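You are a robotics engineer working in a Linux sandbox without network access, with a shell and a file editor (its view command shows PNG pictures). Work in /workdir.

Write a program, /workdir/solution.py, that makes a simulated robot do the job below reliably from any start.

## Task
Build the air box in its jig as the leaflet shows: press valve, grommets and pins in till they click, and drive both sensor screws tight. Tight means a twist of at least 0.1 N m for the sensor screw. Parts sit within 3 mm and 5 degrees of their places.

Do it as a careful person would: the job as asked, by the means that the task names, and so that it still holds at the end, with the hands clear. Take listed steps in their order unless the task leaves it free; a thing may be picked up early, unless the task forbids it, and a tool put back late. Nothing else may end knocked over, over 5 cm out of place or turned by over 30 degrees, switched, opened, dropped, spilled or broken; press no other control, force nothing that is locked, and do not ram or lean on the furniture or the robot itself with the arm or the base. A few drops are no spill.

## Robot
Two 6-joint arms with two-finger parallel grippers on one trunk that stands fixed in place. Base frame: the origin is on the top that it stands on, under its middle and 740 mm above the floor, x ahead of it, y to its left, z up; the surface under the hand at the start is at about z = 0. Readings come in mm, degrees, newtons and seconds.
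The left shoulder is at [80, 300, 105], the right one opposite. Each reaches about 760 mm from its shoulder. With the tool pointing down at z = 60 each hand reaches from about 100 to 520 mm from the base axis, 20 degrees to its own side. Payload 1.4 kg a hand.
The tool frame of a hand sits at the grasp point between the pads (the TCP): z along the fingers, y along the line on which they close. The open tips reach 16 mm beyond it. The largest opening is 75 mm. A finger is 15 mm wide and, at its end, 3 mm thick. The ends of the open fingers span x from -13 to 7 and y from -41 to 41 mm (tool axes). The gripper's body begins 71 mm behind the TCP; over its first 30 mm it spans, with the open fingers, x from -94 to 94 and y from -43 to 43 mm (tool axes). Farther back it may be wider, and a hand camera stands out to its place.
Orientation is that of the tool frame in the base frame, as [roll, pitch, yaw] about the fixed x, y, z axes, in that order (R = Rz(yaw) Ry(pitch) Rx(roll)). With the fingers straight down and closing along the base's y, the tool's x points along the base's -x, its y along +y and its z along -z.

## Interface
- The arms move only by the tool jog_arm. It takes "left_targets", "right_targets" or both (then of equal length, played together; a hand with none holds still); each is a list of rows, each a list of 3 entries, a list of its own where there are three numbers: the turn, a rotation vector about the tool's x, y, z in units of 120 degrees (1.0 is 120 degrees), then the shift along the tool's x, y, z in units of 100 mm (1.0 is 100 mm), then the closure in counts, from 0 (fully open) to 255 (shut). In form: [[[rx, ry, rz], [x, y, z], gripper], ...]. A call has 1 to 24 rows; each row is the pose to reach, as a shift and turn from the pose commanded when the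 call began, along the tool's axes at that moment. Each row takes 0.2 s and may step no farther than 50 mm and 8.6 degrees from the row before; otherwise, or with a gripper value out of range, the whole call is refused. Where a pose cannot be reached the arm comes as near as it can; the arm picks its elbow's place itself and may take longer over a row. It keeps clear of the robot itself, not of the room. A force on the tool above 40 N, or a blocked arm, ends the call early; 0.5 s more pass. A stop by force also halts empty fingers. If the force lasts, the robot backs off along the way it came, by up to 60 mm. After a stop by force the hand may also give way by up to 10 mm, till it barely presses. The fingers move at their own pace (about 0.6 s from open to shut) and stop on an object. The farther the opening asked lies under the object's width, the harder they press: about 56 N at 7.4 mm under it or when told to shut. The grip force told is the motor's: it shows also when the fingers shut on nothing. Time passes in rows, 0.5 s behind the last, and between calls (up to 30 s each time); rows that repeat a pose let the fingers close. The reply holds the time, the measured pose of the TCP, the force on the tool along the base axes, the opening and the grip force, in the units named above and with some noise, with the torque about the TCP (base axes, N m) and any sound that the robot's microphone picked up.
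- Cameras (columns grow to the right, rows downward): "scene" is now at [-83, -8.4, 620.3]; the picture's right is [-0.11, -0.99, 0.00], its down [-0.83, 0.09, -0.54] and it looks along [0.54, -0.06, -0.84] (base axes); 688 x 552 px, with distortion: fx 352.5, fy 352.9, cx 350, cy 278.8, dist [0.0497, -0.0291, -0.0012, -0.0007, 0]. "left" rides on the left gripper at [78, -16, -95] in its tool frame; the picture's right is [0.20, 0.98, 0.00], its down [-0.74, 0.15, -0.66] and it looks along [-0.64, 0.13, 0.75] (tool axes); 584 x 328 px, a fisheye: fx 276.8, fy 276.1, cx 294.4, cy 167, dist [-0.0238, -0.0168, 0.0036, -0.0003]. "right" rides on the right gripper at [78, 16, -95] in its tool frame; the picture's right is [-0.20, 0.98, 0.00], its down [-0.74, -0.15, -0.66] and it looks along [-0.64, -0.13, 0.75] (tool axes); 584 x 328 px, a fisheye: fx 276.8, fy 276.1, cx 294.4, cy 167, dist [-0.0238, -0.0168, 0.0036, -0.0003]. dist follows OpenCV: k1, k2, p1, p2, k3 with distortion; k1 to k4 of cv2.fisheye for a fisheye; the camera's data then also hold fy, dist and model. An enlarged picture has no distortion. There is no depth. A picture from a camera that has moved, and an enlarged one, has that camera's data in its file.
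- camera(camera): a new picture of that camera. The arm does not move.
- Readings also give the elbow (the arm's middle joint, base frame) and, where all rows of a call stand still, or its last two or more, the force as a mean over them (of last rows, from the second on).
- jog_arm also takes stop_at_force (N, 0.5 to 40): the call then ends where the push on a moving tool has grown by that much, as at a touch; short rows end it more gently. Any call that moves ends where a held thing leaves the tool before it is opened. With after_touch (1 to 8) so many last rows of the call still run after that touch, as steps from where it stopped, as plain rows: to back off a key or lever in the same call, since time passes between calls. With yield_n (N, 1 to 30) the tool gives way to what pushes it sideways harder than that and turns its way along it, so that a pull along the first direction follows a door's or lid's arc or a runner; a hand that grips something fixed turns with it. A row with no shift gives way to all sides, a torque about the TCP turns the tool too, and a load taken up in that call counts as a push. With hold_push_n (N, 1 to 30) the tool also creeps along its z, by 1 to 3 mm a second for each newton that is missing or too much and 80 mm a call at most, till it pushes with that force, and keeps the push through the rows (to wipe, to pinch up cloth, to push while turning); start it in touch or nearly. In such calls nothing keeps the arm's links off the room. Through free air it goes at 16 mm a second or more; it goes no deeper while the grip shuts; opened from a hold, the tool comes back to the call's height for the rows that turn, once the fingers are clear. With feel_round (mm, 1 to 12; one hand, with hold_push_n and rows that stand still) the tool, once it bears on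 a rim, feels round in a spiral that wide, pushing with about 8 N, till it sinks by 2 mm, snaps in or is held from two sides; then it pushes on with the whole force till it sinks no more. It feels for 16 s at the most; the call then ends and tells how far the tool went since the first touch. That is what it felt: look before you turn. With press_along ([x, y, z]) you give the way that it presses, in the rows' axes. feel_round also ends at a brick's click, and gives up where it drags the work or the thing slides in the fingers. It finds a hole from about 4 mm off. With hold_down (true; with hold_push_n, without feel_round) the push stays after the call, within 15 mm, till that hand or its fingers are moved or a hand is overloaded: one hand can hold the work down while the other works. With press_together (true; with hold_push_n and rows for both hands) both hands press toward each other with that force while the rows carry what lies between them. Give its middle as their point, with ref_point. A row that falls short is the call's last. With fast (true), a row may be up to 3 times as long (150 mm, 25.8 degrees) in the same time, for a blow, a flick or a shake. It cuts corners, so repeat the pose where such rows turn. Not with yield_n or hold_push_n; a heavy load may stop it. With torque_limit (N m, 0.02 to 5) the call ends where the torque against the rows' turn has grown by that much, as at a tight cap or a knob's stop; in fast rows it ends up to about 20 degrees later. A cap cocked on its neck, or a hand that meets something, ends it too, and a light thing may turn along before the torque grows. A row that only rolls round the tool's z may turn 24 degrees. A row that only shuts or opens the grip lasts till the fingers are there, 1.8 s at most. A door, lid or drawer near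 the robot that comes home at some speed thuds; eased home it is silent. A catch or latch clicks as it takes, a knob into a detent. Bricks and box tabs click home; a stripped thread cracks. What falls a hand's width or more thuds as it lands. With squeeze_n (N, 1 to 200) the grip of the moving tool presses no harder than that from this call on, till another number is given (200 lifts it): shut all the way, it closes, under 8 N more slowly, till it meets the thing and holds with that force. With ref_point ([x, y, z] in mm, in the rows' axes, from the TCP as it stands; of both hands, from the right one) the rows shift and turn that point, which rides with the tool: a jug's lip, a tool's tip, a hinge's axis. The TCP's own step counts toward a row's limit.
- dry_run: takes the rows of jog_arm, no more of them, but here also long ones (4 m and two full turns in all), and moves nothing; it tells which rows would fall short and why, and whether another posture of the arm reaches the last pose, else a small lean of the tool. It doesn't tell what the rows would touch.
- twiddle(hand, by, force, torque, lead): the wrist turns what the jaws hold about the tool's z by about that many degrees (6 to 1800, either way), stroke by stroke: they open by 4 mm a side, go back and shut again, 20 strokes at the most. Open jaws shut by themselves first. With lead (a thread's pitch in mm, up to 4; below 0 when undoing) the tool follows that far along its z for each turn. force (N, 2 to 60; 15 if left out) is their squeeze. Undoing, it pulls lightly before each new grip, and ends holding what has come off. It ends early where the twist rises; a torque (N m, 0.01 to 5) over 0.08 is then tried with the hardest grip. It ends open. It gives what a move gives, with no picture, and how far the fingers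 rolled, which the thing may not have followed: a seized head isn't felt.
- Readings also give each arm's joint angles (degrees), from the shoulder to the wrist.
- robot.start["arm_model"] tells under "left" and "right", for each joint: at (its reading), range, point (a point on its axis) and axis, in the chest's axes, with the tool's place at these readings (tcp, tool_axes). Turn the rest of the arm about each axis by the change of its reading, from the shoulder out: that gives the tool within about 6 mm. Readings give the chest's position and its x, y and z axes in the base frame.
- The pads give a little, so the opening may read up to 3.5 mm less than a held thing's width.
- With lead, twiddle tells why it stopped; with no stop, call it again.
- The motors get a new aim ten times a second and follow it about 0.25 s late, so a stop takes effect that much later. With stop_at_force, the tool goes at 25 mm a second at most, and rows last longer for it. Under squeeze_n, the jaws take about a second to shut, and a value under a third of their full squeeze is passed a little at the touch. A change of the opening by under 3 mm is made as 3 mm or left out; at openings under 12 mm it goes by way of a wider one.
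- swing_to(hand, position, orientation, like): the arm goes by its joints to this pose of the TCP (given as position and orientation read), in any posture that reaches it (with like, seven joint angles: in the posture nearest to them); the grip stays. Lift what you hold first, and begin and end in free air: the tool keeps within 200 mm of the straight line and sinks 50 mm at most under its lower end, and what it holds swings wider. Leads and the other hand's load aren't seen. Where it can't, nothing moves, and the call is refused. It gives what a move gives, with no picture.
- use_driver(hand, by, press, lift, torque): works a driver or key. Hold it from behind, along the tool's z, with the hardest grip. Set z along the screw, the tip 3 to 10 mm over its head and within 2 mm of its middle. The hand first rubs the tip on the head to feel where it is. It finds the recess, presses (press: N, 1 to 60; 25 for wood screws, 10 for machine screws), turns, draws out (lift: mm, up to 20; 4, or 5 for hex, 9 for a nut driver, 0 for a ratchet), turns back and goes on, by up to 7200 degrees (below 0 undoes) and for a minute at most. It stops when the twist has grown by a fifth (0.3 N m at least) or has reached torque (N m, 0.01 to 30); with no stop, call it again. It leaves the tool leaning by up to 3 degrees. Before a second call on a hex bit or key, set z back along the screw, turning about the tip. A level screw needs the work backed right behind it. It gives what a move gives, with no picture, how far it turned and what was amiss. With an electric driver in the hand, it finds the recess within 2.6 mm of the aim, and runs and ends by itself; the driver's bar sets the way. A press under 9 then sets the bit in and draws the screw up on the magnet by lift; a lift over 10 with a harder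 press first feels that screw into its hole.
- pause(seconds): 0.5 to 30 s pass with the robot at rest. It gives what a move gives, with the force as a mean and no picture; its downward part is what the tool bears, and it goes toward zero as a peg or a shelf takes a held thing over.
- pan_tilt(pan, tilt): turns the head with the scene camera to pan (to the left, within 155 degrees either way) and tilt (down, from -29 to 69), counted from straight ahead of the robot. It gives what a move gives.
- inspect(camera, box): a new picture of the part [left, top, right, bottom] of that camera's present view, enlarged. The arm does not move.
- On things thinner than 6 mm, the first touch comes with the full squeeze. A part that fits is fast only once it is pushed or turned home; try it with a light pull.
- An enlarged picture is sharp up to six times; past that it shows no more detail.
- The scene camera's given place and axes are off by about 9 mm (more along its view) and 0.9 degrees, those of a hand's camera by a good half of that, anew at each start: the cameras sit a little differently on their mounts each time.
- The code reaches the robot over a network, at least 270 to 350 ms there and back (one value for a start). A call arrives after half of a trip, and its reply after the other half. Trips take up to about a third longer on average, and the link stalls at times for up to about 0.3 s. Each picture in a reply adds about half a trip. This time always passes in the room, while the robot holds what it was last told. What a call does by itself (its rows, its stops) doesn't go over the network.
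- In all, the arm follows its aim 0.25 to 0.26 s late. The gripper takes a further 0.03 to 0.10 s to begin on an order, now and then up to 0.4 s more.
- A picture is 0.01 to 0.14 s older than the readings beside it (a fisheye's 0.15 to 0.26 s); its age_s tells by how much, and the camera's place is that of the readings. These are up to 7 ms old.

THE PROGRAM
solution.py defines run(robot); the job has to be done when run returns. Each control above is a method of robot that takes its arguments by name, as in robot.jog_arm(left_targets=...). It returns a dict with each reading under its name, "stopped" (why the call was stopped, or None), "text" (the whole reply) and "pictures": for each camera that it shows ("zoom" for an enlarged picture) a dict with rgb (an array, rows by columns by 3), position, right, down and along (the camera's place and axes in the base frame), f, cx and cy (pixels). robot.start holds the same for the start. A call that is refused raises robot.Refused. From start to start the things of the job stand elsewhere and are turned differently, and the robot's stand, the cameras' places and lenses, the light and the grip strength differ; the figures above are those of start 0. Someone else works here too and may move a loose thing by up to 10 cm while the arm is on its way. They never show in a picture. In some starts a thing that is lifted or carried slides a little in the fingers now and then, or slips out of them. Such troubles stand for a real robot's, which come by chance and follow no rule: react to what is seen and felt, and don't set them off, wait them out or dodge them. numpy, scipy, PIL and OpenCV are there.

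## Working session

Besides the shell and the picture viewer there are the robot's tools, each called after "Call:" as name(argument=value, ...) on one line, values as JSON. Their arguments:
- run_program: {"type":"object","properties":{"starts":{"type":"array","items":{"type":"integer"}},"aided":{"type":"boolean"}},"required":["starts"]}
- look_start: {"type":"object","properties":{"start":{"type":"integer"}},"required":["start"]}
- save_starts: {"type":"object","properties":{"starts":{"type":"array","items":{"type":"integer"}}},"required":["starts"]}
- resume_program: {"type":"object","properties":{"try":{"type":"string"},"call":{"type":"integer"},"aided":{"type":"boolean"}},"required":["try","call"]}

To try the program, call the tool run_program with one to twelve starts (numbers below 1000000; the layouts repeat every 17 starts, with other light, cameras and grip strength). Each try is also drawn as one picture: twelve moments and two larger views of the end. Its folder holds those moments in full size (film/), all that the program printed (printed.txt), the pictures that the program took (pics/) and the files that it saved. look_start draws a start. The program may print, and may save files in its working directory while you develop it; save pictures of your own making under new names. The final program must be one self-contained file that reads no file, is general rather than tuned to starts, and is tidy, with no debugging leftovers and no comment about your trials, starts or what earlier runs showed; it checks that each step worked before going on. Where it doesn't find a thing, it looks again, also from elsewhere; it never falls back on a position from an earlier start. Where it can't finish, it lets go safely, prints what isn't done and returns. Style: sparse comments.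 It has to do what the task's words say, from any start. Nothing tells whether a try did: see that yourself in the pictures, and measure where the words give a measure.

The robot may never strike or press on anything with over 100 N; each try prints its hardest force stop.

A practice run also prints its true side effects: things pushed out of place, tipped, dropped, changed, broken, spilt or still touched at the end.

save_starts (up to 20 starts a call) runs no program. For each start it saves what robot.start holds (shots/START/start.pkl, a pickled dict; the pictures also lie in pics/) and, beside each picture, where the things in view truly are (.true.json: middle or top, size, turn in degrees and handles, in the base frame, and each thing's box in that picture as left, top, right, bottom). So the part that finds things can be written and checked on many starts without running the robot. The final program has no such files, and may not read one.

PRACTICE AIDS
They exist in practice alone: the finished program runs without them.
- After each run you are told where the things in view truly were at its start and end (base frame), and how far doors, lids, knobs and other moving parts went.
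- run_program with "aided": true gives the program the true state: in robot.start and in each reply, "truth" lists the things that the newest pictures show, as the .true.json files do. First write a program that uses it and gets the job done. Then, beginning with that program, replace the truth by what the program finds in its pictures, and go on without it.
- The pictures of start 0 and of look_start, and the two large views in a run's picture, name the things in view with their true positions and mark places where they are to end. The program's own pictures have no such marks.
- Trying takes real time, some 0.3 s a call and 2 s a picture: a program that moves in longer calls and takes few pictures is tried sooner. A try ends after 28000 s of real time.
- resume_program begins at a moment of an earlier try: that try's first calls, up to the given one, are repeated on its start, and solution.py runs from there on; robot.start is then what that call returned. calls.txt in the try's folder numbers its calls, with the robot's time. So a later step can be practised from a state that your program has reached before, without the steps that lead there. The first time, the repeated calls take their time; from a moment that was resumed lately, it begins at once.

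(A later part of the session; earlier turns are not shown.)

```bash
cd /workdir; cat src/f_plan.py
```

```text
# ---------------------------------------------------------------- grips

TIP = np.array([[6.5, 0, 15.5], [-4, 0, 15.5], [-7.5, 0, 12]])
PAD = np.array([1., 0, 8])
# Round parts as radius and height of the head, and radius and length of the shank.
HEADS = {'valve': (11, 11, 7, 7.2), 'grommet': (14.5, 10.8, 10, 11), 'pin': (8, 13, 4, 16), 'screw': (5.4, 4.1, 2.9, 14)}
NARROW = 5
ROUND_SCREW = 2 * HEADS['screw'][0] + NARROW


def hand_outline():
    """Points on the shut hand and wrist as x, y, z, the finger that carries them and their class of margin."""
    points = []
    for z in np.r_[15.5, 12:-13:-4, -20:-61:-8]:
        back, front, thick = (np.interp(-z, -FINGER[:, 0], FINGER[:, k]) for k in (1, 2, 3))
        points += [(x, side * y, z, side, 1 + (z < -15)) for x in np.linspace(back, front, 2 + (z > 15) + 2 * (z < -15))
                   for y in (0, thick) for side in (-1, 1)]
    points += [(x, y, z, 0, 3) for x in np.linspace(-94, 12, 6) for y in np.linspace(-43, 43, 5) for z in (-66, -95)]
    points += [(x, y, z, 0, 3) for x, z in ((35, -85), (55, -85), (78, -90), (95, -88), (106, -108), (95, -128))
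               for y in (-34, -11, 11, 34)]
    points += [(30 * math.cos(t) - 44, 30 * math.sin(t), z, 0, 3) for t in np.arange(8) * math.pi / 4
               for z in (-115, -140, -165)]
    return np.array(points)


HAND = hand_outline()


def hand_points(opening):
    return HAND[:, :3] + np.multiply.outer(np.multiply.outer(opening / 2, HAND[:, 3]), (0, 1, 0))


def opening_for(kind, width):
    return np.minimum(width + (16 if kind in LARGE else 10 if kind == 'screw' else 12), OPEN)


class Grips:
    """Tool poses in a part's frame with their widths and costs, and the turns that leave the part the same."""

    def __init__(self, grips, turns=(0,), clear_of=None):
        if clear_of:
            grips = [g for g in grips if clear_of.distance(apply(g[0], hand_points(g[1] + 8))).min() > 1]
        self.poses, self.widths, self.costs = map(np.array, zip(*grips))
        self.angles, self.turns = turns, np.array([pose(R=rz(a)) for a in turns])


def reaching(R, centre, beyond):
    """A tool pose with its pads at a point on a lying part's axis and its tips no farther than beyond past the axis."""
    tool = centre - R @ PAD
    side = np.sign(R[0, 2])
    tool[0] -= side * max(0, (side * (tool + TIP @ R.T)[:, 0]).max() - beyond)
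    return pose(tool, R)


def round_grips(radius, height, shank, length):
    """Grips across a round head from all angles, and some across the shank or end to end that only serve to carry."""
    grips, flat = [], height < 5
    beyond = radius - min(2, .15 * radius)
    ways = [(lean, beyond, 0.) for lean in range(-175, 181, 5)] + [(lean, 2.8, 1.5) for lean in range(30, 60, 5) if flat]
    for lean, past, cost in ways:
        T = reaching(ry(180 + lean), np.array([0, 0, height / 2]), past)
        tips = apply(T, TIP)[:, 2]
        T[2, 3] += max(0, (-4 if flat else 2) - tips.min()) * (abs(lean) < 70)
        T[2, 3] -= max(0, tips.max() - height + 2) * (abs(lean) > 110)
        grips.append((T, 2 * radius, cost))
    past = shank if flat else beyond
    for flip in (0, 180):
        endwise = reaching(ry(90) @ rz(90 + flip), np.array([0, 0, (height - length) / 2]), past - 1)
        grips += [(endwise @ pose((-x, 0, 0)), height + length, 5 + x) for x in (0, 3.5)]
        if length > 12:
            grips += [(reaching(ry(90 + lean) @ rz(flip), np.array([0, 0, -.62 * length]), past - .7), 2 * shank, 6.)
                      for lean in (-30, -15, 0, 15)]
    return Grips(grips, np.arange(0, 360, 7.5 if flat else 15))


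def side_grips(centre, width, turn, floor, most, cost=0., depths=(0,)):
    """Grips that close level across a place, leaning by up to most either way, with the tips above floor."""
    grips = []
    for flip, depth, lean in itertools.product((0, 180), depths, np.arange(-most, most + 1, 7.5)):
        R = rz(turn + flip) @ ry(180 + lean)
        tool = centre - R @ (PAD - depth * UP)
        tool[2] += max(0, floor - (tool + TIP @ R.T)[:, 2].min())
        grips.append((pose(tool, R), width, cost - .1 * depth))
    return grips


def on_tips(foot, R, x, width=0.):
    """A tool pose whose fingers' lowest corner is level with foot, and whose end is over it at x."""
    tool = foot - R @ (x, 0, TIP[0, 2])
    tool[2] += foot[2] - (tool + TIP @ R.T)[:, 2].min() + abs(R[2, 1]) * (width / 2 + FINGER[0, 3])
    return pose(tool, R)


GRIPS = {kind: round_grips(*sizes) for kind, sizes in HEADS.items()}
GRIPS['housing'] = Grips(
    [g for a in (-1, 1) for g in side_grips(np.array([0, 65.8 * a, 60]), 3.6, 0, 57, 37.5)
     + side_grips(np.array([96.5 * a, 0, 60]), 3.2, 90, 57, 37.5, 3)] + side_grips(np.array([0, 83, 26]), 38, 90, 10, 7.5, 4),
    clear_of=SHAPES['housing'])
GRIPS['filter'] = Grips(side_grips(np.array([0, 0, 46]), 12, 0, 41, 52.5)
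                        + side_grips(np.array([0, 0, 46]), 50, 90, 41, 52.5, 1), (0, 180), SHAPES['filter'])
GRIPS['cover'] = Grips(side_grips(np.array([-6, 0, 50]), 36, 0, 42, 60) + side_grips(np.array([54, 0, 65]), 44, 90, 59, 60, 1.5),
                       clear_of=SHAPES['cover'])
GRIPS['sensor'] = Grips(side_grips(np.array([0, 0, 14]), 23.2, 90, 7, 90, 0, (0, -5))
                        + side_grips(np.array([0, -6.2, 14]), 34.5, 0, 7, 90, 1, (0, -5)))
# The shut fingers with their lowest corner on the origin.
TOUCHES = Grips([(on_tips(np.zeros(3), ry(180 + lean), np.interp(lean, (-10, 10), (6.5, -4))), 0, 0.)
                 for lean in range(-50, 51, 10)], np.arange(0, 360, 15))


def resting(kind, R):
    """A part turned by R, standing on a level plane with its middle over the origin."""
    shape = SHAPES[kind]
    return pose(np.r_[-(R @ shape.middle)[:2], -(shape.corners @ R[2]).min()], R)


def stable_turns(shape, centre):
    faces = np.unique(ConvexHull(shape.corners).equations.round(3), axis=0)
    feet = centre - faces[:, :3] * (faces @ np.r_[centre, 1])[:, None]
    downs = faces[(feet @ faces[:, :3].T + faces[:, 3]).max(1) < .2, :3]
    return [turn_onto(down + [1e-6, 0, 0], -UP) for down in downs]


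RESTS = {kind: [resting(kind, R) for R in turns] for kind, turns in dict(
    **dict.fromkeys(PLATES + LARGE, [rz(0)]), sensor=stable_turns(SHAPES['sensor'], np.array([0, -1, 7.])),
    valve=map(ry, (0, 180, 90, 77, 64)), grommet=map(ry, (0, 180, 90, 78, 66)), pin=map(ry, (90, 180)),
    screw=map(ry, (78, 180))).items()}

# ---------------------------------------------------------------- room to move

MARGINS, GAPS = (0, 1, 4, 10, 25), np.array([0, 0, 2, 5, 40])
RISE = pose(UP) - pose()
CORNER, CELLS = np.array([-400, -1100]), np.array([1400, 2200])


def relief(thing):
    """The heights of a thing on the grid of cells, as its first cell and a patch."""
    corners = apply(thing.T, thing.shape.corners)
    first = np.floor(corners[:, :2].min(0)).astype(int) - 1
    patch = np.zeros(np.ceil(corners[:, :2].max(0)).astype(int) + 2 - first, np.float32)
    for planes, ball in zip(thing.shape.planes, thing.shape.balls):
        normals = planes[:, :3] @ thing.T[:3, :3].T
        ends, rise = planes[:, 3] + normals @ thing.T[:3, 3] + .3, np.where(np.abs(normals[:, 2]) < 1e-5, 1e-5, normals[:, 2])
        centre = apply(thing.T, ball[:3])[:2] - first
        (x0, y0), (x1, y1) = np.maximum(centre - ball[3] - 1, 0).astype(int), np.minimum(centre + ball[3] + 2, patch.shape).astype(int)
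        x, y = np.ogrid[x0 + first[0]:x1 + first[0], y0 + first[1]:y1 + first[1]]
        z = ((ends - normals[:, 0] * x[..., None]) - normals[:, 1] * y[..., None]) / rise
        top, bottom = z[..., rise > 0].min(-1), z[..., rise < 0].max(-1)
        patch[x0:x1, y0:y1] = np.maximum(patch[x0:x1, y0:y1], np.where(top >= bottom, top - .3, 0))
    return first - CORNER, patch


class Ground:
    """How high things stand on the bench, widened by each of the margins."""

    def __init__(self, things, unknown):
        heights = unknown.copy()
        for thing in things:
            if thing.relief is None or norm(between(thing.relief[0], thing.T)) > .3:
                thing.relief = thing.T, *relief(thing)
            _, (x, y), patch = thing.relief
            if min(x, y) >= 0 and np.all(np.add((x, y), patch.shape) <= CELLS):
                area = heights[x:x + patch.shape[0], y:y + patch.shape[1]]
                np.maximum(area, patch, out=area)
        heights = np.int16(10 * heights + .5)
        self.tenths = np.array([cv2.dilate(heights, np.ones((2 * m + 1,) * 2)) for m in MARGINS])

    def height(self, points, margin=1):
        x, y = np.moveaxis(np.clip(np.round(points[..., :2]).astype(int) - CORNER, 0, CELLS - 1), -1, 0)
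        return self.tenths[margin, x, y] / 10

    def clearance(self, arm, q, opening, load=None, care=0):
        """How far the arm at each of these readings is from touching the bench or itself; care shifts the margins."""
        frames = arm.frames(q)
        tool = frames[-1]
        hand = hand_points(np.broadcast_to(opening, len(q)))
        classes = HAND[:, 4].astype(int)
        if load is not None:
            hand = np.concatenate([hand, np.broadcast_to(load, (len(q), *load.shape))], 1)
            classes = np.r_[classes, np.ones(len(load), int)]
        points = hand @ tool[:, :3, :3].transpose(0, 2, 1) + tool[:, None, :3, 3]
        gaps = points[..., 2] - self.height(points, np.minimum(classes + care, 4)) - GAPS[classes]
        elbow, wrist, knuckle = (frame[:, None, :3, 3] for frame in frames[2:5])
        limbs = np.concatenate([elbow, (elbow + wrist) / 2, wrist, knuckle], 1)
        out = np.minimum(gaps.min(1), (limbs[..., 2] - self.height(limbs, 4) - GAPS[4]).min(1))
        return np.minimum(out, crowding(arm, q) - 50)


def crowding(arm, q):
    """How near the hand comes to the middle of the arm's own links, its foot or the pole."""
    frames = arm.frames(q)
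    points = HAND[HAND[:, 2] > -130, :3][::3] @ frames[-1][:, :3, :3].transpose(0, 2, 1) + frames[-1][:, None, :3, 3]
    foot, shoulder, elbow, wrist = (frame[:, None, :3, 3] for frame in frames[:4])
    out = norm(points[..., :2], axis=-1).min(1) + 12
    for a, b in ((foot * (1, 1, 0), foot), (shoulder, elbow), (elbow, wrist)):
        t = np.clip(np.sum((points - a) * (b - a), -1) / np.sum((b - a) ** 2, -1), 0, 1)
        out = np.minimum(out, norm(points - a - t[..., None] * (b - a), axis=-1).min(1))
    for posture in arm.refused:
        out[norm((q - posture) * (1, 1, 1, .7, .7, .4), axis=1) < 7] = 0
    return out


def climb(arm, q, heights):
    """Postures above q, leaning outward and drawn in as far as the wrist needs."""
    T, (out, axis) = arm.frames(q)[-1], rz(q[0]).T[:2]
    changes = sorted(itertools.product(range(0, 70, 2), (0, 15, 30, 60, 90)), key=lambda c: c[0] + c[1])
    poses = np.array([pose(T[:3, 3] - pull * out, rot(-lean * axis) @ T[:3, :3]) for lean, pull in changes])
    postures = [q]
    for height in heights:
        options = arm.reach(poses + height * RISE)
        options = options[leeway(options) > min(5, leeway(q) - .1)]
        postures.append(options[0] if len(options) else postures[-1])
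    return postures


def resample(corners, step):
    """Joint angles along a chain of postures, about a step of the hand apart, and the way gone at each."""
    corners = np.array(corners)
    way = np.r_[0, np.cumsum(1e-6 + norm(np.diff(corners, axis=0) * (7, 7, 6, 5, 5, 4.5), axis=1))]
    at = step(way[-1]) if callable(step) else np.linspace(0, way[-1], int(way[-1] / step) + 2)
    return np.array([np.interp(at, way, c) for c in corners.T]).T, at


def route(arm, start, goal, ground, opening, load):
    """A chain of postures that stays well clear of everything once it has left its ends, or None."""
    heights = (15, 30, 50, 75, 105, 140, 180, 230)
    up, down = climb(arm, start, heights), climb(arm, goal, heights)
    ends = np.minimum(ground.clearance(arm, np.array([start, goal]), opening, load), 0) - .5
    middle = np.array([0, -5, 85, 65, 0, 0.])
    chains = [up[:a + 1] + down[b::-1] for a in range(len(up)) for b in range(len(down))]
    chains += [up[:a + 1] + [np.r_[start[0], middle[1:]], np.r_[goal[0], middle[1:]]] + down[a::-1] for a in (3, 5, 8)]
    for chain in sorted(chains, key=lambda c: resample(c, 1e3)[1][-1]):
        path, _ = resample(chain, 14)
        tips = arm.frames(path)[-1][:, :3, 3]
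        aside = np.minimum(*(norm((tips - end) * (1, 1, .05), axis=1) for end in tips[[0, -1]]))
        wide = ground.clearance(arm, path, opening, load, 3)
        if np.all((wide > np.minimum(30, .3 * aside)) | (aside < 40)) and np.all(
                ground.clearance(arm, path, opening, load) >= ends.min() + np.minimum(.4 * aside, 15)):
            return chain


def grip_costs(arm, kind, T, ground, push=0., lift=30., grips=None, slack=0.):
    """What each grip, in each of the part's turns, costs with the part at T; inf where it can't be had."""
    grips = grips or GRIPS[kind]
    tools = T @ grips.turns[None] @ grips.poses[:, None]
    costs = np.full(tools.shape[:2], np.inf)
    k, s = np.nonzero((tools[..., 2, 2] < -.1) & (np.abs(tools[..., 2, 1]) < .45))
    tools = tools[k, s]
    q = arm.reach(tools)
    room = np.minimum(leeway(q), leeway(arm.reach(tools + lift * RISE)) + 2)
    if push:
        room = np.minimum(room, leeway(q + wind_up(arm.frames(q), -push * UP, tools[:, :3, 3])) + 2)
    keep = room > 3
    if keep.any():
        k, s, q, room, tools = (x[keep] for x in (k, s, q, room, tools))
        gap, tight = ground.clearance(arm, q, opening_for(kind, grips.widths[k])), np.zeros(len(q))
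        for spare in (NARROW, 1):
            short = gap < -slack
            if short.any():
                gap[short] = ground.clearance(arm, q[short], grips.widths[k[short]] + spare, care=-1)
                tight += short * (1 + (spare < NARROW))
        lean = np.arccos(np.clip(-tools[:, 2, 2], -1, 1)) / DEG
        sight = np.linspace(PAD, arm.eye[:3, 3], 14)[2:] @ tools[:, :3, :3].transpose(0, 2, 1) + tools[:, None, :3, 3]
        blind = np.any(ground.height(sight, 0) > sight[..., 2] + 8, 1)
        costs[k, s] = np.where(gap < -slack, np.inf, grips.costs[k] / 2 + (lean / 35) ** 2 + 40 * tools[:, 2, 1] ** 2
                               + 8 / room + .5 / (.3 + np.maximum(gap, 0)) - 2 * np.minimum(gap, 0)
                               + 3 * tight + 5 * blind + np.maximum(110 - crowding(arm, q), 0) / 8)
    return costs


def cheapest_way(arms, kind, start, goals, stops, ground, ready):
    """The legs (arm, grip, where to) that bring a part to one of its goals, by way of stops if need be.

    A goal is (cost, pose, push, lift); a stop is (pose at which it is let go, pose in which it comes to rest).
    The arm that is ready is preferred.
    """
    def costs(T, *how, **options):
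        return np.concatenate([grip_costs(arm, kind, T, ground, *how, **options).min(1) + arm.handicap[kind]
                               + (arm is not ready) for arm in arms])

    leave, enter = [costs(start, slack=2.5)], [np.inf]
    finish = np.array([goal[0] + costs(*goal[1:]) for goal in goals])
    best = [(0., [])]
    for extra in ([], stops):
        for release, rest in extra:
            enter.append(costs(release))
            leave.append(costs(rest) if np.isfinite(enter[-1]).any() else enter[-1])
            best.append((np.inf, []))
        for _ in range(3 * bool(extra)):
            reached = np.array([total + c for (total, _), c in zip(best, leave)])
            for n in range(1, len(best)):
                i, k = np.unravel_index(np.argmin(reached + enter[n]), reached.shape)
                if reached[i, k] + enter[n][k] + 6 < best[n][0]:
                    best[n] = reached[i, k] + enter[n][k] + 6, best[i][1] + [(k, extra[n - 1][0])]
        totals = np.array([total + c for (total, _), c in zip(best, leave)])[:, None] + finish
        i, g, k = np.unravel_index(np.argmin(totals), totals.shape)
        if totals[i, g, k] < 12 or extra is stops:
            break
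    if not np.isfinite(totals[i, g, k]):
        return None
    count = len(GRIPS[kind].poses)
    return totals[i, g, k], [(arms[k // count], k % count, T) for k, T in best[i][1] + [(k, goals[g][1])]]


def free_spots(ground, mat, radius, arms, keep_off, most=7):
    """Bare places on the mat where the arms work well, spread out, the roomiest first."""
    step = 4
    heights = ground.tenths[2, ::step, ::step] / 10
    room, tall = (step * cv2.distanceTransform(np.uint8(free), cv2.DIST_L2, 5) for free in (mat & (heights < 1), heights < 30))
    cells = np.argwhere(room > radius + 14)
    spots, room, tall = cells * step + CORNER, room[tuple(cells.T)], tall[tuple(cells.T)]
    reach = np.array([norm(spots - (60, 300 * arm.side), axis=1) for arm in arms])
    merit = np.minimum(room - radius, 50) + .5 * np.minimum(tall, 120) + .6 * np.minimum(norm(spots - keep_off, axis=1), 230)
    chosen = []
    for zone in itertools.islice(itertools.cycle([reach.max(0)] + list(reach)), most):
        value = merit - np.maximum(np.abs(zone - 290) - 50, 0)
        if len(value) and value.max() > 0:
            chosen.append(spots[value.argmax()])
            merit = merit - 3 * np.maximum(90 - norm(spots - chosen[-1], axis=1), 0)
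    return chosen


def stops_for(kind, spots):
    """Where a part may be set down on its way, as (pose when let go, pose at rest)."""
    yaws = range(0, 360, 45)
    if kind in ('valve', 'grommet'):
        poses = [(ry(0), ry(0))] + [(rz(yaw) @ ry(tilt), rz(yaw) @ ry(90)) for yaw in yaws for tilt in (90, 102)]
    elif kind in HEADS:
        poses = [(rz(yaw) @ RESTS[kind][0][:3, :3],) * 2 for yaw in yaws]
    else:
        poses = [(rz(yaw) @ R,) * 2 for yaw in yaws for R in [rx(0), rx(-90)][:1 + (kind == 'sensor')]]
    return [tuple(shifted(resting(kind, R), (*spot, 0)) for R in pair) for spot in spots for pair in poses]


def widest_stroke(arm, foot, ground):
    """The cost and the tool's poses of the best clockwise turn of the fingers round a screw that stands at foot."""
    step, best = 4, (np.inf, None)
    outward = unit(np.cross(foot - (60, 300 * arm.side, 0), UP))
    for lean, x, tilt in itertools.product(range(-55, 51, 5), (-3.5, -1, 1.5, 4), (0, 4, 8)):
        start = on_tips(foot, ry(180 + lean), x)
        rise = apply(start, (x, 0, TIP[0, 2]))[2] - foot[2] + 5 * math.sin(tilt * DEG)
        if rise > 2.1 or x + 6.5 * math.sin(lean * DEG) > 5.5:
            continue
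        tools = np.array([on_tips(foot, rot(tilt * outward) @ rz(-yaw) @ start[:3, :3], x, 11) for yaw in range(0, 360, step)])
        q = arm.reach(tools)
        good = (leeway(q) > 1.5) & (leeway(arm.reach(tools + 9 * RISE)) > 0)
        if good.any():
            good[good] = (ground.clearance(arm, q[good], ROUND_SCREW, care=-1) > -.6) & (crowding(arm, q[good]) > 75)
        for count in range(15, 4, -1):
            windows = (np.arange(len(tools))[:, None] + np.arange(count)) % len(tools)
            windows = windows[good[windows].all(1) & (np.abs(np.diff(q[windows], axis=1)).max((1, 2)) < 20)]
            if len(windows):
                room = np.minimum(leeway(q)[windows].min(1), 8)
                cost = 2 * rise + .3 * tilt + abs(lean) / 30 - .2 * room.max() - 10 * math.log(count - 2.5)
                best = min(best, (cost, tools[windows[room.argmax()]]), key=lambda b: b[0])
                break
    return best
```

```bash
cd /workdir; cat src/g_find.py; cat src/d_vision.py
```

```text
# ---------------------------------------------------------------- what is on the bench

MAT = np.array([-.38, -.15, 0], np.float32)
# Ranges of red and of blue against green, and of brightness against the mat, all on a log scale.
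GREY = (-.14, .14), (-.14, .14)
COLOURS = dict(
    **dict.fromkeys(PLATES, (*GREY, (.15, 9))), housing=(*GREY, (-9, -.6)), cover=(*GREY, (-.6, .05)),
    filter=((.1, 9), (-9, -.2)), sensor=((-9, -.12), (.12, 9)), grommet=((.42, 9), (-.55, .1)),
    valve=((-9, -.5), (-9, -.36)), pin=((-.15, .42), (-9, -.6)), screw=GREY, mat=((-.62, -.17), (-.33, 0)))
SPOTS = np.stack(np.meshgrid(*[np.arange(2, n, 4.) + c for n, c in zip(CELLS, CORNER)], [0.], indexing='ij'), -1)[:, :, 0]


def tints(view):
    levels = np.log(cv2.blur(view.rgb, (3, 3)) + np.float32(4))
    return np.dstack([levels[..., 0] - levels[..., 1], levels[..., 2] - levels[..., 1], levels.mean(2)])


def grey_point(view, otherwise=(0, 0, 0)):
    """What grey of the mat's brightness looks like in a picture that shows much of the mat."""
    tint = tints(view)
    green = (tint[..., 0] < -.17) & (tint[..., 1] > -.4) & (tint[..., 1] < .1) & (tint[..., 2] > 4.2)
    return np.median(tint[green], 0) - MAT if green.mean() > .03 else np.array(otherwise)


def coloured(view, kind, grey):
    tint = tints(view) - grey
    return np.all([(tint[..., k] > low) & (tint[..., k] < high) for k, (low, high) in enumerate(COLOURS[kind])], 0)


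def widened(mask, pixels):
    return cv2.dilate(mask.astype(np.uint8), np.ones((2 * round(pixels) + 1,) * 2)) > 0


def marked(view, kind, grey, others):
    """The pixels that look like a kind of small part. Bare metal also has to show edges that nothing known accounts for."""
    mask = coloured(view, kind, grey)
    if kind == 'screw':
        scale, known = view.scale(view.ground(view.size / 2)), np.zeros_like(mask)
        for thing in others:
            u, v = view.project(apply(thing.T, view.visible(thing, others, 5000)[0])).round().astype(int).T
            known[v, u] = True
        mask &= widened((view.edge_distances().min(0) == 0) & ~widened(known, 1.6 * scale), 1.5 * scale)
    return mask


def from_above(view, mask, height=0.):
    """A mask of the picture laid on the spots of the bench."""
    return cv2.remap(mask.astype(np.uint8), view.project(SPOTS + height * UP).astype(np.float32), None, cv2.INTER_NEAREST)


def peaks(values, radius, least):
    values = values.astype(np.float32)
    while values.max() > least:
        row, column = np.unravel_index(values.argmax(), values.shape)
        yield row, column
        cv2.circle(values, (int(column), int(row)), math.ceil(radius), 0, -1)


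def doubt(kind):
    """How far a thing that was found by a coarse search may be off."""
    return spread((8, 8, 8, .7, .7, 2) if kind in PLATES else (4, 4, 1.5, .4, .4, 2) if kind in LARGE else (3, 3, .6, 2.5, 2.5, 8))


class Head:
    """The scene camera."""

    def __init__(self, robot):
        self.robot, self.lens = robot, robot.start['pictures']['scene']
        self.size, self.mount, self.T = np.array(self.lens['rgb'].shape[1::-1]), pose(), None

    def picture(self, centre=None, radius=0.):
        low, high = 0 * self.size, self.size
        if centre is not None:
            p = apply(inv(self.T), centre)
            half = self.size / 2 * np.clip(2 * self.lens['f'] * radius * norm(p) / p[2] ** 2 / self.size[1], 1 / 6, 1)
            middle = np.clip((self.lens['cx'], self.lens['cy']) + self.lens['f'] * p[:2] / p[2], half, self.size - half)
            low, high = middle - half, middle + half
        zoom = self.robot.inspect(camera='scene', box=np.r_[low, high].tolist())['pictures']['zoom']
        self.T = camera_pose(zoom) @ self.mount
        return View(zoom, self.T)


class Bench:
    """The things on the bench, and where it is bare or taken up by something else."""

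    def __init__(self, robot):
        self.head = Head(robot)
        self.things = [Thing(SHAPES['pole'], pose(), 'pole')]
        self.things += [Thing(SHAPES['base'], pose((60, 300 * side, 0), rz(90 - 90 * side)), 'base') for side in (1, -1)]
        self.unknown, self.mat = np.zeros(CELLS, np.float32), np.zeros(SPOTS.shape[:2], bool)
        self.table, self.fitted, self.mistakes = self.mat, [], []

    def all(self, *kinds):
        return [t for t in self.things if t.kind in kinds]

    def one(self, kind):
        return self.all(kind)[0]

    def loose(self, *kinds):
        return [t for t in self.all(*kinds) if t not in self.fitted]

    def missing(self, kind):
        return COUNTS.get(kind, 1) - len(self.all(kind))

    def ground(self, *without, extra=()):
        return Ground([t for t in [*self.things, *extra] if t not in without], self.unknown)

    def jostle(self):
        """The box has some play in the jig."""
        for part in set(self.fitted) & set(self.all(*LARGE)):
            part.cov = part.cov + spread((.7, .7, .1, .05, .05, .3))

    def on_table(self, point):
        row, column = np.clip((point[:2] - CORNER) // 4, 0, np.array(self.table.shape) - 1).astype(int)
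        return self.table[row, column]

    def survey(self):
        """Checks the loose things from the head and looks for those that are missing."""
        wide = self.head.picture()
        grey = grey_point(wide)
        mat = from_above(wide, coloured(wide, 'mat', grey) & (tints(wide)[..., 2] > grey[2] - .7))
        self.find_table(mat)
        if not self.all(*PLATES):
            self.find_plates(wide, grey)
        for kinds in (LARGE, SMALL):
            for part in self.loose(*kinds):
                if not self.still_there(self.head.picture(part.middle, part.shape.radius + 15), part, grey):
                    self.things.remove(part)
            for kind in set(kinds) & set(LARGE):
                if self.missing(kind):
                    self.find_large(wide, kind, grey)
        self.mat, self.unknown = (mat > 0) & self.table, 0 * self.unknown
        self.find_small(self.tiles(wide), self.head.picture, grey, skip=[
            p for p in self.mistakes if sum(norm(p - other) < 8 for other in self.mistakes) > 1])
        self.find_unknown(wide)

    def find_table(self, mat):
        _, labels, stats, _ = cv2.connectedComponentsWithStats(cv2.morphologyEx(mat, cv2.MORPH_OPEN, np.ones((7, 7))))
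        cells = np.argwhere((stats[labels, cv2.CC_STAT_AREA] > 1500) & (labels > 0))[:, ::-1].astype(np.int32)
        if len(cells):
            self.table = self.table | (cv2.fillConvexPoly(0 * mat, cv2.convexHull(cells), 1) > 0)

    def find_unknown(self, wide):
        """Whatever else stands ahead on the bench counts as tall."""
        other = self.table & ~self.mat & (from_above(wide, ~widened(wide.covered(self.things), 2)) > 0) & (SPOTS[..., 0] > 300)
        other = cv2.morphologyEx(other.astype(np.uint8), cv2.MORPH_OPEN, np.ones((11, 11)))
        heights = np.minimum(16 * cv2.distanceTransform(other, cv2.DIST_L2, 3), 280)
        self.unknown = cv2.resize(heights, tuple(CELLS[::-1].tolist()))

    def find_plates(self, wide, grey):
        """Finds the fixed plates, and from them and the arms' feet how the camera sits on the head."""
        given, wide.cov, bases = wide.T, spread((7, 7, 7, .8, .8, .8)), self.all('base')
        aim_view(wide, bases, self.things, 3.5, (-1, 0, 1))
        refine([(wide, base) for base in bases], [wide], self.things, (3, 2, 1.5, 1), [given])
        self.head.mount = inv(given) @ wide.T
        for kind in PLATES:
            self.find_large(wide, kind, grey)
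        plates = self.all(*PLATES)
        if self.missing('jig'):
            self.things = [t for t in self.things if t not in plates]
            raise Setback('the jig is not in view')
        for plate in plates:
            plate.T = pose(wide.ground(wide.project(plate.T[:3, 3])), rz(heading(plate.T[:3, 0])))
            plate.cov = spread((8, 8, .02, .01, .01, 2))
        refine([(wide, t) for t in plates + bases], [wide] + plates, self.things, means=[given] + [t.T for t in plates])
        self.head.mount = inv(given) @ wide.T
        pairs = [(self.head.picture(t.middle, t.shape.radius + 10), t) for t in plates + bases]
        views = [wide] + [view for view, _ in pairs]
        refine(pairs, [views] + plates, self.things, means=[given] + [t.T for t in plates])
        self.head.mount = inv(given) @ wide.T
        for plate in plates:
            plate.cov = spread((1.2, 1.2, .3, .1, .1, .3))

    def find_large(self, wide, kind, grey):
        shape, ground, results = SHAPES[kind], self.ground(), []
        mask = from_above(wide, coloured(wide, kind, grey) & ~wide.covered(self.all(*PLATES, *LARGE) if kind in PLATES else []),
                          shape.middle[2])
        density = cv2.blur(np.float32(mask * self.table * (SPOTS[..., 0] > 120) * (SPOTS[..., 0] < 680)), (27, 27))
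        for cell in itertools.islice(peaks(density, 24, .25), 6):
            thing = Thing(shape, kind=kind)
            thing.cov, found = doubt(kind), []
            for level in {0, min(12, ground.height(SPOTS[cell]))}:
                thing.T = shifted(RESTS[kind][0], SPOTS[cell] + level * UP)
                found += search(wide, thing, self.things, 45, range(0, 360, 5), 4)
            results.append((fit_best(wide, thing, self.things, best_of(found, 6)), thing))
        for _, thing in sorted(results, key=lambda r: -r[0])[:2]:
            view = self.head.picture(thing.middle, shape.radius + 15)
            flipped = thing.T @ pose(R=rz(180))
            found = [c for thing.T in (thing.T, flipped) for c in search(view, thing, self.things, 14, (-3, 0, 3), 2)]
            support = fit_best(view, thing, self.things, best_of(found, 4))
            if support > .5:
                thing.cov = spread((1.5, 1.5, .8, .3, .3, .7))
                return self.things.append(thing)

    def still_there(self, view, part, grey):
        support, count = view.support(part, self.things, 3)
        if count < 30:
            return True
        before, cov, part.cov = part.T, part.cov, doubt(part.kind)
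        support = fit_best(view, part, self.things, best_of(search(view, part, self.things, 5), 1))
        part.cov = cov
        if norm(between(before, part.T)) < 3:
            part.T = before
        return support > .5 and (part.kind in LARGE or self.colour_share(view, part, grey, self.things) > .3)

    def tiles(self, wide):
        """Enlarged pictures that cover the part of the bench within reach."""
        spots = SPOTS[self.table][::7]
        spots = spots[(norm(np.abs(spots[:, :2]) - (60, 300), axis=1) < 620) & (spots[:, 0] > 20) & (spots[:, 0] < 660)]
        spots = spots[wide.inside(wide.project(spots), 20)]
        while len(spots) > 40:
            shares = wide.project(spots) / self.head.size
            inside = distance.cdist(shares, shares[::5], 'chebyshev') < 1 / 7.5
            centre = spots[::5][inside.sum(0).argmax()]
            p = apply(inv(wide.T), centre)
            view = self.head.picture(centre, self.head.size[1] / 6 / wide.scale(centre) * p[2] / norm(p))
            spots = spots[~view.inside(view.project(spots), 25) & ~inside[:, inside.sum(0).argmax()]]
            view.maps.clear()
            yield view

    def find_small(self, views, closer, grey, fingers=(), skip=()):
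        """Looks for the missing small parts in these views; closer gives a view of one place."""
        views = list(views) if any(map(self.missing, SMALL)) else []
        ground = self.ground(*self.all(*SMALL))
        for kind in filter(self.missing, SMALL):
            others, radius = [*self.things, *fingers], SHAPES[kind].radius
            seeds = sorted((s for view in views for s in self.seeds(view, kind, grey, ground, others)), key=lambda s: -s[0])
            tried, found = [], []
            for _, point in seeds:
                if sum(s > (.62 if kind == 'screw' else .72) for s, _ in found) >= self.missing(kind) or len(tried) > 15:
                    break
                if all(norm(point - p) > .8 * radius for p in [*tried, *skip, *[t.middle for _, t in found]]):
                    tried.append(point)
                    view = closer(point, radius + 25)
                    support, thing = self.match(view, kind, view.project(point), ground, others)
                    rivals = [f for f in found if thing.overlaps(f[1])]
                    if (support > max([.5] + [s for s, _ in rivals]) and not any(map(thing.overlaps, self.all(*SMALL)))
                            and self.colour_share(view, thing, grey, others) > .3):
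                        found = [f for f in found if f not in rivals] + [(support, thing)]
            self.things += best_of(found, self.missing(kind))

    def seeds(self, view, kind, grey, ground, others):
        """Points where a part of this kind may lie, each with its promise."""
        shape, rest = SHAPES[kind], RESTS[kind][0]
        scale = view.scale(view.ground(view.size / 2))
        mask = np.float32(marked(view, kind, grey, others) & ~widened(view.covered(self.all(*SMALL, 'base', 'pole')), scale))
        if kind == 'screw':
            mask *= 1 - .5 * view.covered(self.all(*LARGE))
            known = coloured(view, 'mat', grey) | view.covered(self.all(*PLATES, *LARGE))
            mask *= cv2.blur(np.float32(known), (round(40 * scale),) * 2) > .75
        size = shape.radius * scale
        near, far = (cv2.GaussianBlur(mask, (0, 0), k * size) for k in (.5, 1.3))
        for row, column in itertools.islice(peaks(near - 1.3 * far, size, .06), 25):
            place = self.lying_at(view, (column, row), rest, shape, ground)[0]
            thing = Thing(shape, shifted(rest, place))
            if self.on_table(place) and 10 < place[0] < 680 and place[2] < 170:
                score = search(view, thing, others, .5 * shape.radius, range(0, 360, 24))[0][0] if kind == 'screw' else 0
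                yield score + (near - 1.3 * far)[row, column] - .012 * min(place[2], 25), thing.middle
        view.maps.clear()

    @staticmethod
    def lying_at(view, pixel, rest, shape, ground):
        """The places on which a resting thing shows at a pixel, the lowest first."""
        levels = np.arange(0, min(170, view.T[2, 3] - 60))
        places = np.array([view.ground(pixel, level + apply(rest, shape.middle)[2]) for level in levels])
        places[:, 2] = ground.height(places)
        gaps = levels - places[:, 2]
        borne = np.abs(gaps) < .8
        borne[1:] &= ~borne[:-1]
        borne &= levels >= levels[gaps < -8].max(initial=0) - 8
        return places[borne][:3] if borne.any() else places[[np.abs(gaps).argmin()]]

    def match(self, view, kind, pixel, ground, others):
        """The likeliest pose of a small part that shows near a pixel, and how well the picture bears it out."""
        thing, results = Thing(SHAPES[kind], kind=kind), []
        thing.cov = doubt(kind)
        for reach in (.7, .35):
            starts = []
            for rest in RESTS[kind]:
                turns = [0] if kind in HEADS and abs(rest[2, 2]) > .95 else range(0, 360, 12)
                for place in self.lying_at(view, pixel, rest, thing.shape, ground):
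                    thing.T = shifted(rest, place)
                    found = search(view, thing, others, reach * thing.shape.radius, turns, 3)
                    starts += [(score - .15 * k, T) for k, (score, T) in enumerate(found)]
            for T in best_of(starts, 10):
                support = fit_best(view, thing, others, [T])
                shown = len(view.visible(thing, others)[0]) / (len(view.visible(thing, border=-999)[0]) + 1)
                points = apply(thing.T, thing.shape.points)
                astray = abs(np.percentile(ground.height(points) - points[:, 2], 98)) > 3.5
                results.append((support * min(1, .3 + shown) - .08 * astray - .002 * thing.middle[2], thing.T))
            support, thing.T = max(results, key=lambda r: r[0])
            pixel = view.project(thing.middle)
            if support < .35:
                break
        return support, thing

    @staticmethod
    def colour_share(view, thing, grey, others):
        points = apply(thing.T, .75 * view.visible(thing, others)[0] + .25 * thing.shape.middle)
        u, v = np.clip(view.project(points).round().astype(int), 0, view.size - 1).T
        return marked(view, thing.kind, grey, [t for t in others if t is not thing])[v, u].sum() / max(len(u), 20)
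# ---------------------------------------------------------------- matching shapes in pictures

BINS = 8


def hidden(eye, points, things):
    out = np.zeros(len(points), bool)
    for thing in things:
        back = inv(thing.T)
        out |= thing.shape.hides(apply(back, eye), apply(back, points))
    return out


class View:
    """An undistorted picture and the pose T of its camera."""

    def __init__(self, picture, T):
        self.rgb, self.T, self.cov = picture['rgb'], T, None
        self.f, self.c = picture['f'], np.array([picture['cx'], picture['cy']]) - .5
        self.size = np.array(self.rgb.shape[1::-1])
        self.maps = {}
        grain = np.abs(self.tones[:, 2:] - self.tones[:, :-2])[::4, ::4]
        self.noise = max(1., 1.5 * float(np.median(norm(grain, axis=2))))

    @property
    def tones(self):
        if 'tones' not in self.maps:
            self.maps['tones'] = cv2.GaussianBlur(255 * (self.rgb.astype(np.float32) / 255) ** .7, (0, 0), .8)
        return self.maps['tones']

    def project(self, points):
        p = apply(inv(self.T), points)
        return self.f * p[..., :2] / np.maximum(p[..., 2:], 1e-3) + self.c

    def inside(self, pixels, border=3):
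        return np.all((pixels > border) & (pixels < self.size - 1 - border), -1)

    def ground(self, pixels, height=0.):
        """Where the rays through these pixels meet a level plane."""
        p = (np.asarray(pixels, float) - self.c) / self.f
        rays = np.concatenate([p, np.ones_like(p[..., :1])], -1) @ self.T[:3, :3].T
        return self.T[:3, 3] + rays * (height - self.T[2, 3]) / np.minimum(rays[..., 2:], -1e-3)

    def scale(self, point):
        """Pixels per mm at a point."""
        return self.f / max(apply(inv(self.T), point)[2], 1.)

    def covered(self, things):
        """The pixels that these things take up."""
        mask = np.zeros(self.rgb.shape[:2], np.uint8)
        for thing in things:
            for corners in thing.shape.solids:
                pixels = self.project(apply(thing.T, corners))
                if np.abs(pixels).max() < 2e4:
                    cv2.fillConvexPoly(mask, cv2.convexHull(pixels.round().astype(np.int32)), 1)
        return mask > 0

    def visible(self, thing, others=(), most=500, border=3):
        """The edge points of a thing that should show, and their tangents, in its own frame."""
        points, tangents = thing.shape.edges(apply(inv(thing.T), self.T[:3, 3]))
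        world = apply(thing.T, points)
        keep = np.nonzero(self.inside(self.project(world), border))[0]
        if len(keep) > 2 * most:
            keep = keep[np.linspace(0, len(keep) - 1, 2 * most).astype(int)]
        keep = keep[~hidden(self.T[:3, 3], world[keep], [thing] + [o for o in others if o is not thing])]
        return points[keep], tangents[keep]

    def normals(self, points, tangents):
        pixels = self.project(points)
        along = unit(self.project(points + .1 * tangents) - pixels)
        return pixels, along[..., ::-1] * [-1, 1]

    def nearest_edges(self, pixels, normals, sigma):
        """The offset along each normal to the likeliest edge of the picture, and its strength."""
        reach = int(2.5 * sigma + 3)
        steps = np.arange(-reach, reach + 1.)
        line = pixels[:, None] + normals[:, None] * steps[:, None]
        strips = [cv2.remap(self.tones, (line + k * normals[:, None, ::-1] * [1, -1]).astype(np.float32), None,
                            cv2.INTER_LINEAR, borderMode=cv2.BORDER_REPLICATE) for k in (-1.5, 0, 1.5)]
        mean = sum(strips) / 3
        slope = norm(mean[:, 2:] - mean[:, :-2], axis=2)
        skew = norm(strips[2] - strips[0], axis=2)[:, 2:-2]
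        a, b, c = slope[:, :-2], slope[:, 1:-1], slope[:, 2:]
        offsets = steps[2:-2] + np.clip(.5 * (a - c) / np.minimum(a - 2 * b + c, -1e-6), -.5, .5)
        strength = np.clip(b - self.noise - .6 * skew, 0, None) * ((b >= a) & (b > c))
        strength /= strength + 3 * self.noise + 4
        best = np.argmax(strength * np.exp(-.5 * (offsets / sigma) ** 2), 1)
        rows = np.arange(len(pixels))
        return offsets[rows, best], strength[rows, best]

    def edge_distances(self):
        """For each edge direction, how far each pixel is from such an edge."""
        if 0 not in self.maps:
            gx, gy = (cv2.Sobel(self.tones, cv2.CV_32F, *d, scale=.25) for d in ((1, 0), (0, 1)))
            xx, yy, xy = (np.sum(a * b, 2) for a, b in ((gx, gx), (gy, gy), (gx, gy)))
            size, turn = np.sqrt(xx + yy), .5 * np.arctan2(2 * xy, xx - yy)
            thin = cv2.Canny((8 * size * np.cos(turn)).astype(np.int16), (8 * size * np.sin(turn)).astype(np.int16),
                             8 * (2 * self.noise + 1), 8 * (3.5 * self.noise + 3), L2gradient=True) > 0
            close = [np.abs((turn / math.pi * BINS - k + BINS / 2) % BINS - BINS / 2) < .9 for k in range(BINS)]
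            self.maps[0] = np.array([cv2.distanceTransform((~(thin & c)).astype(np.uint8), cv2.DIST_L2, 3)
                                     for c in close])
        return self.maps[0]

    def edge_maps(self, blur):
        if blur not in self.maps:
            near = np.exp(-.5 * np.minimum(self.edge_distances() / blur, 9) ** 2)
            clutter = np.array([cv2.blur(m, (int(8 * blur) + 9,) * 2) for m in near])
            self.maps[blur] = near - .7 * clutter
        return self.maps[blur]

    def scores(self, points, tangents, shifts, blur, in_pixels=False):
        """How well these edges match after each of the shifts."""
        if len(points) < 8:
            return np.zeros(len(shifts))
        pixels, normals = self.normals(points, tangents)
        bins = np.round(np.arctan2(normals[:, 1], normals[:, 0]) / math.pi * BINS).astype(int) % BINS
        moved = pixels + shifts[:, None] if in_pixels else self.project(points + shifts[:, None])
        u, v = np.moveaxis(np.clip(np.round(moved), 0, self.size - 1).astype(int), -1, 0)
        seen = self.inside(moved, 1)
        return (self.edge_maps(blur)[bins, v, u] * seen).sum(1) / np.maximum(seen.sum(1), .6 * len(points))

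    def support(self, thing, others=(), within=1.5):
        """The share of a thing's visible edges that the picture bears out, and how many points that is of."""
        points, tangents = self.visible(thing, others)
        if len(points) < 8:
            return 0., len(points)
        within = max(within, .45 * self.scale(thing.middle))
        offsets, strength = self.nearest_edges(
            *self.normals(apply(thing.T, points), tangents @ thing.T[:3, :3].T), within)
        return float(np.mean(np.minimum(1, 2.5 * strength) * (np.abs(offsets) < within))), len(points)


def grid(reach, step):
    n = max(1, math.ceil(reach / step))
    g = np.array(list(itertools.product(np.arange(-n, n + 1) * step, repeat=2)), float)
    return g[norm(g, axis=1) <= reach + step / 2]


def edge_rows(view, thing, points, tangents, sigma):
    """Weighted residuals of a thing's edges, and how they change with a shift of each point."""
    world = apply(thing.T, points)
    pixels, normals = view.normals(world, tangents @ thing.T[:3, :3].T)
    offsets, strength = view.nearest_edges(pixels, normals, sigma)
    p = apply(inv(view.T), world)
    rate = np.c_[normals, -np.sum(normals * p[:, :2], 1) / p[:, 2]] * view.f / p[:, 2:] @ view.T[:3, :3].T
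    gap = max(thing.shape.step * view.scale(world.mean(0)), 1.)
    weight = strength / (1 + (offsets / (.6 * sigma)) ** 2) ** 2 * min(1., gap / 12) / (.5 + .1 * sigma ** 2)
    return world, rate, offsets, weight


def refine(pairs, free, others=(), sigmas=(5, 3, 3, 1.5, 1.5, 1), means=None):
    """Moves the free views and things so that each (view, thing) pair agrees; gives the joint covariance.

    A list among the free ones holds views from the same camera pose.
    """
    groups = [x if isinstance(x, list) else [x] for x in free]
    free = [group[0] for group in groups]
    start = means or [x.T for x in free]
    prior = np.zeros((6 * len(free),) * 2)
    for k, x in enumerate(free):
        prior[6 * k:6 * k + 6, 6 * k:6 * k + 6] = np.linalg.inv(x.cov + 1e-8 * np.eye(6))
    H = prior
    for n, sigma in enumerate(sigmas):
        if n in (0, len(sigmas) // 2):
            edges = [view.visible(thing, others) for view, thing in pairs]
        H, g = prior.copy(), prior @ np.concatenate([between(x.T, T) for x, T in zip(free, start)])
        for (view, thing), (points, tangents) in zip(pairs, edges):
            if len(points) < 5:
                continue
            world, rate, offsets, weight = edge_rows(view, thing, points, tangents, sigma)
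            J = np.zeros((len(points), len(H)))
            for k, x in enumerate(free):
                sign = (thing in groups[k]) - (view in groups[k])
                if sign:
                    J[:, 6 * k:6 * k + 6] = sign * np.c_[rate, np.cross(world - x.T[:3, 3], rate) * DEG]
            H += J.T @ (J * weight[:, None])
            g += J.T @ (weight * offsets)
        for group, d in zip(groups, np.linalg.solve(H, g).reshape(-1, 6)):
            for x in group:
                x.T = nudged(x.T, d)
    return np.linalg.inv(H)


def search(view, thing, others, reach, turns=(0,), keep=1, frame=None):
    """The best matching poses of a thing, as (score, pose), among shifts in a frame's plane and turns about its z.

    Without a frame, the shifts are level and the turns are about the thing's middle.
    """
    start, found = thing.T, []
    frame = pose(thing.middle) if frame is None else frame
    scale = view.scale(thing.middle)
    step = max(2.5 / scale, reach / 10)
    shifts = grid(reach, step) @ frame[:3, :2].T
    for turn in turns:
        thing.T = frame @ pose(R=rz(turn)) @ inv(frame) @ start
        points, tangents = view.visible(thing, others, 150, -int(reach * scale))
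        scores = view.scores(apply(thing.T, points), tangents @ thing.T[:3, :3].T, shifts, max(2, round(.7 * step * scale)))
        scores -= .02 * norm(shifts, axis=1) / reach
        found.append((scores.max(), shifted(thing.T, shifts[scores.argmax()])))
    thing.T = start
    return sorted(found, key=lambda c: -c[0])[:keep]


def best_of(found, count):
    return [x for _, x in sorted(found, key=lambda c: -c[0])[:count]]


def aim_view(view, things, others, reach, rolls=(0,)):
    """Turns a view's camera so that known things fall on their edges; reach is in degrees."""
    pixels = reach * DEG * view.f
    step = max(3., pixels / 14)
    shifts, start, found = grid(pixels, step), view.T, []
    parts = [(t, *view.visible(t, others, 250, -int(pixels))) for t in things]
    points = np.vstack([apply(t.T, p) for t, p, _ in parts])
    tangents = np.vstack([u @ t.T[:3, :3].T for t, _, u in parts])
    if len(points) < 20:
        return 0.
    stride = 1 + len(points) // 400
    centre = np.r_[(view.size / 2 - view.c) / view.f, 1]
    for roll in rolls:
        view.T = start @ pose(R=rot(unit(centre) * roll))
        scores = view.scores(points[::stride], tangents[::stride], shifts, max(2, round(.7 * step)), True)
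        moved = centre + np.r_[shifts[scores.argmax()] / view.f, 0]
        found.append((scores.max(), view.T @ pose(R=turn_onto(moved, centre))))
    score, view.T = max(found, key=lambda c: c[0])
    return score


def fit_best(view, thing, others, starts, bias=0.):
    """Refines a thing from each of these poses and keeps the one that the picture bears out best.

    With a bias, a pose that lies far from the first one has to be that much better for each mm or degree.
    """
    results = []
    for thing.T in starts:
        refine([(view, thing)], [thing], others, (3, 3, 2, 1.5, 1.5, 1))
        results.append((*view.support(thing, others), thing.T))
    enough = max(count for _, count, _ in results) / 2 + 1
    results = [(support * min(1, count / enough), T) for support, count, T in results]
    support, thing.T = max(results, key=lambda r: r[0] - bias * min(10, norm(between(starts[0], r[1]))))
    return support


def scattered(T, cov, count):
    rng = np.random.default_rng(0)
    return [T] + [nudged(T, d) for d in rng.multivariate_normal(np.zeros(6), cov, count)]
```

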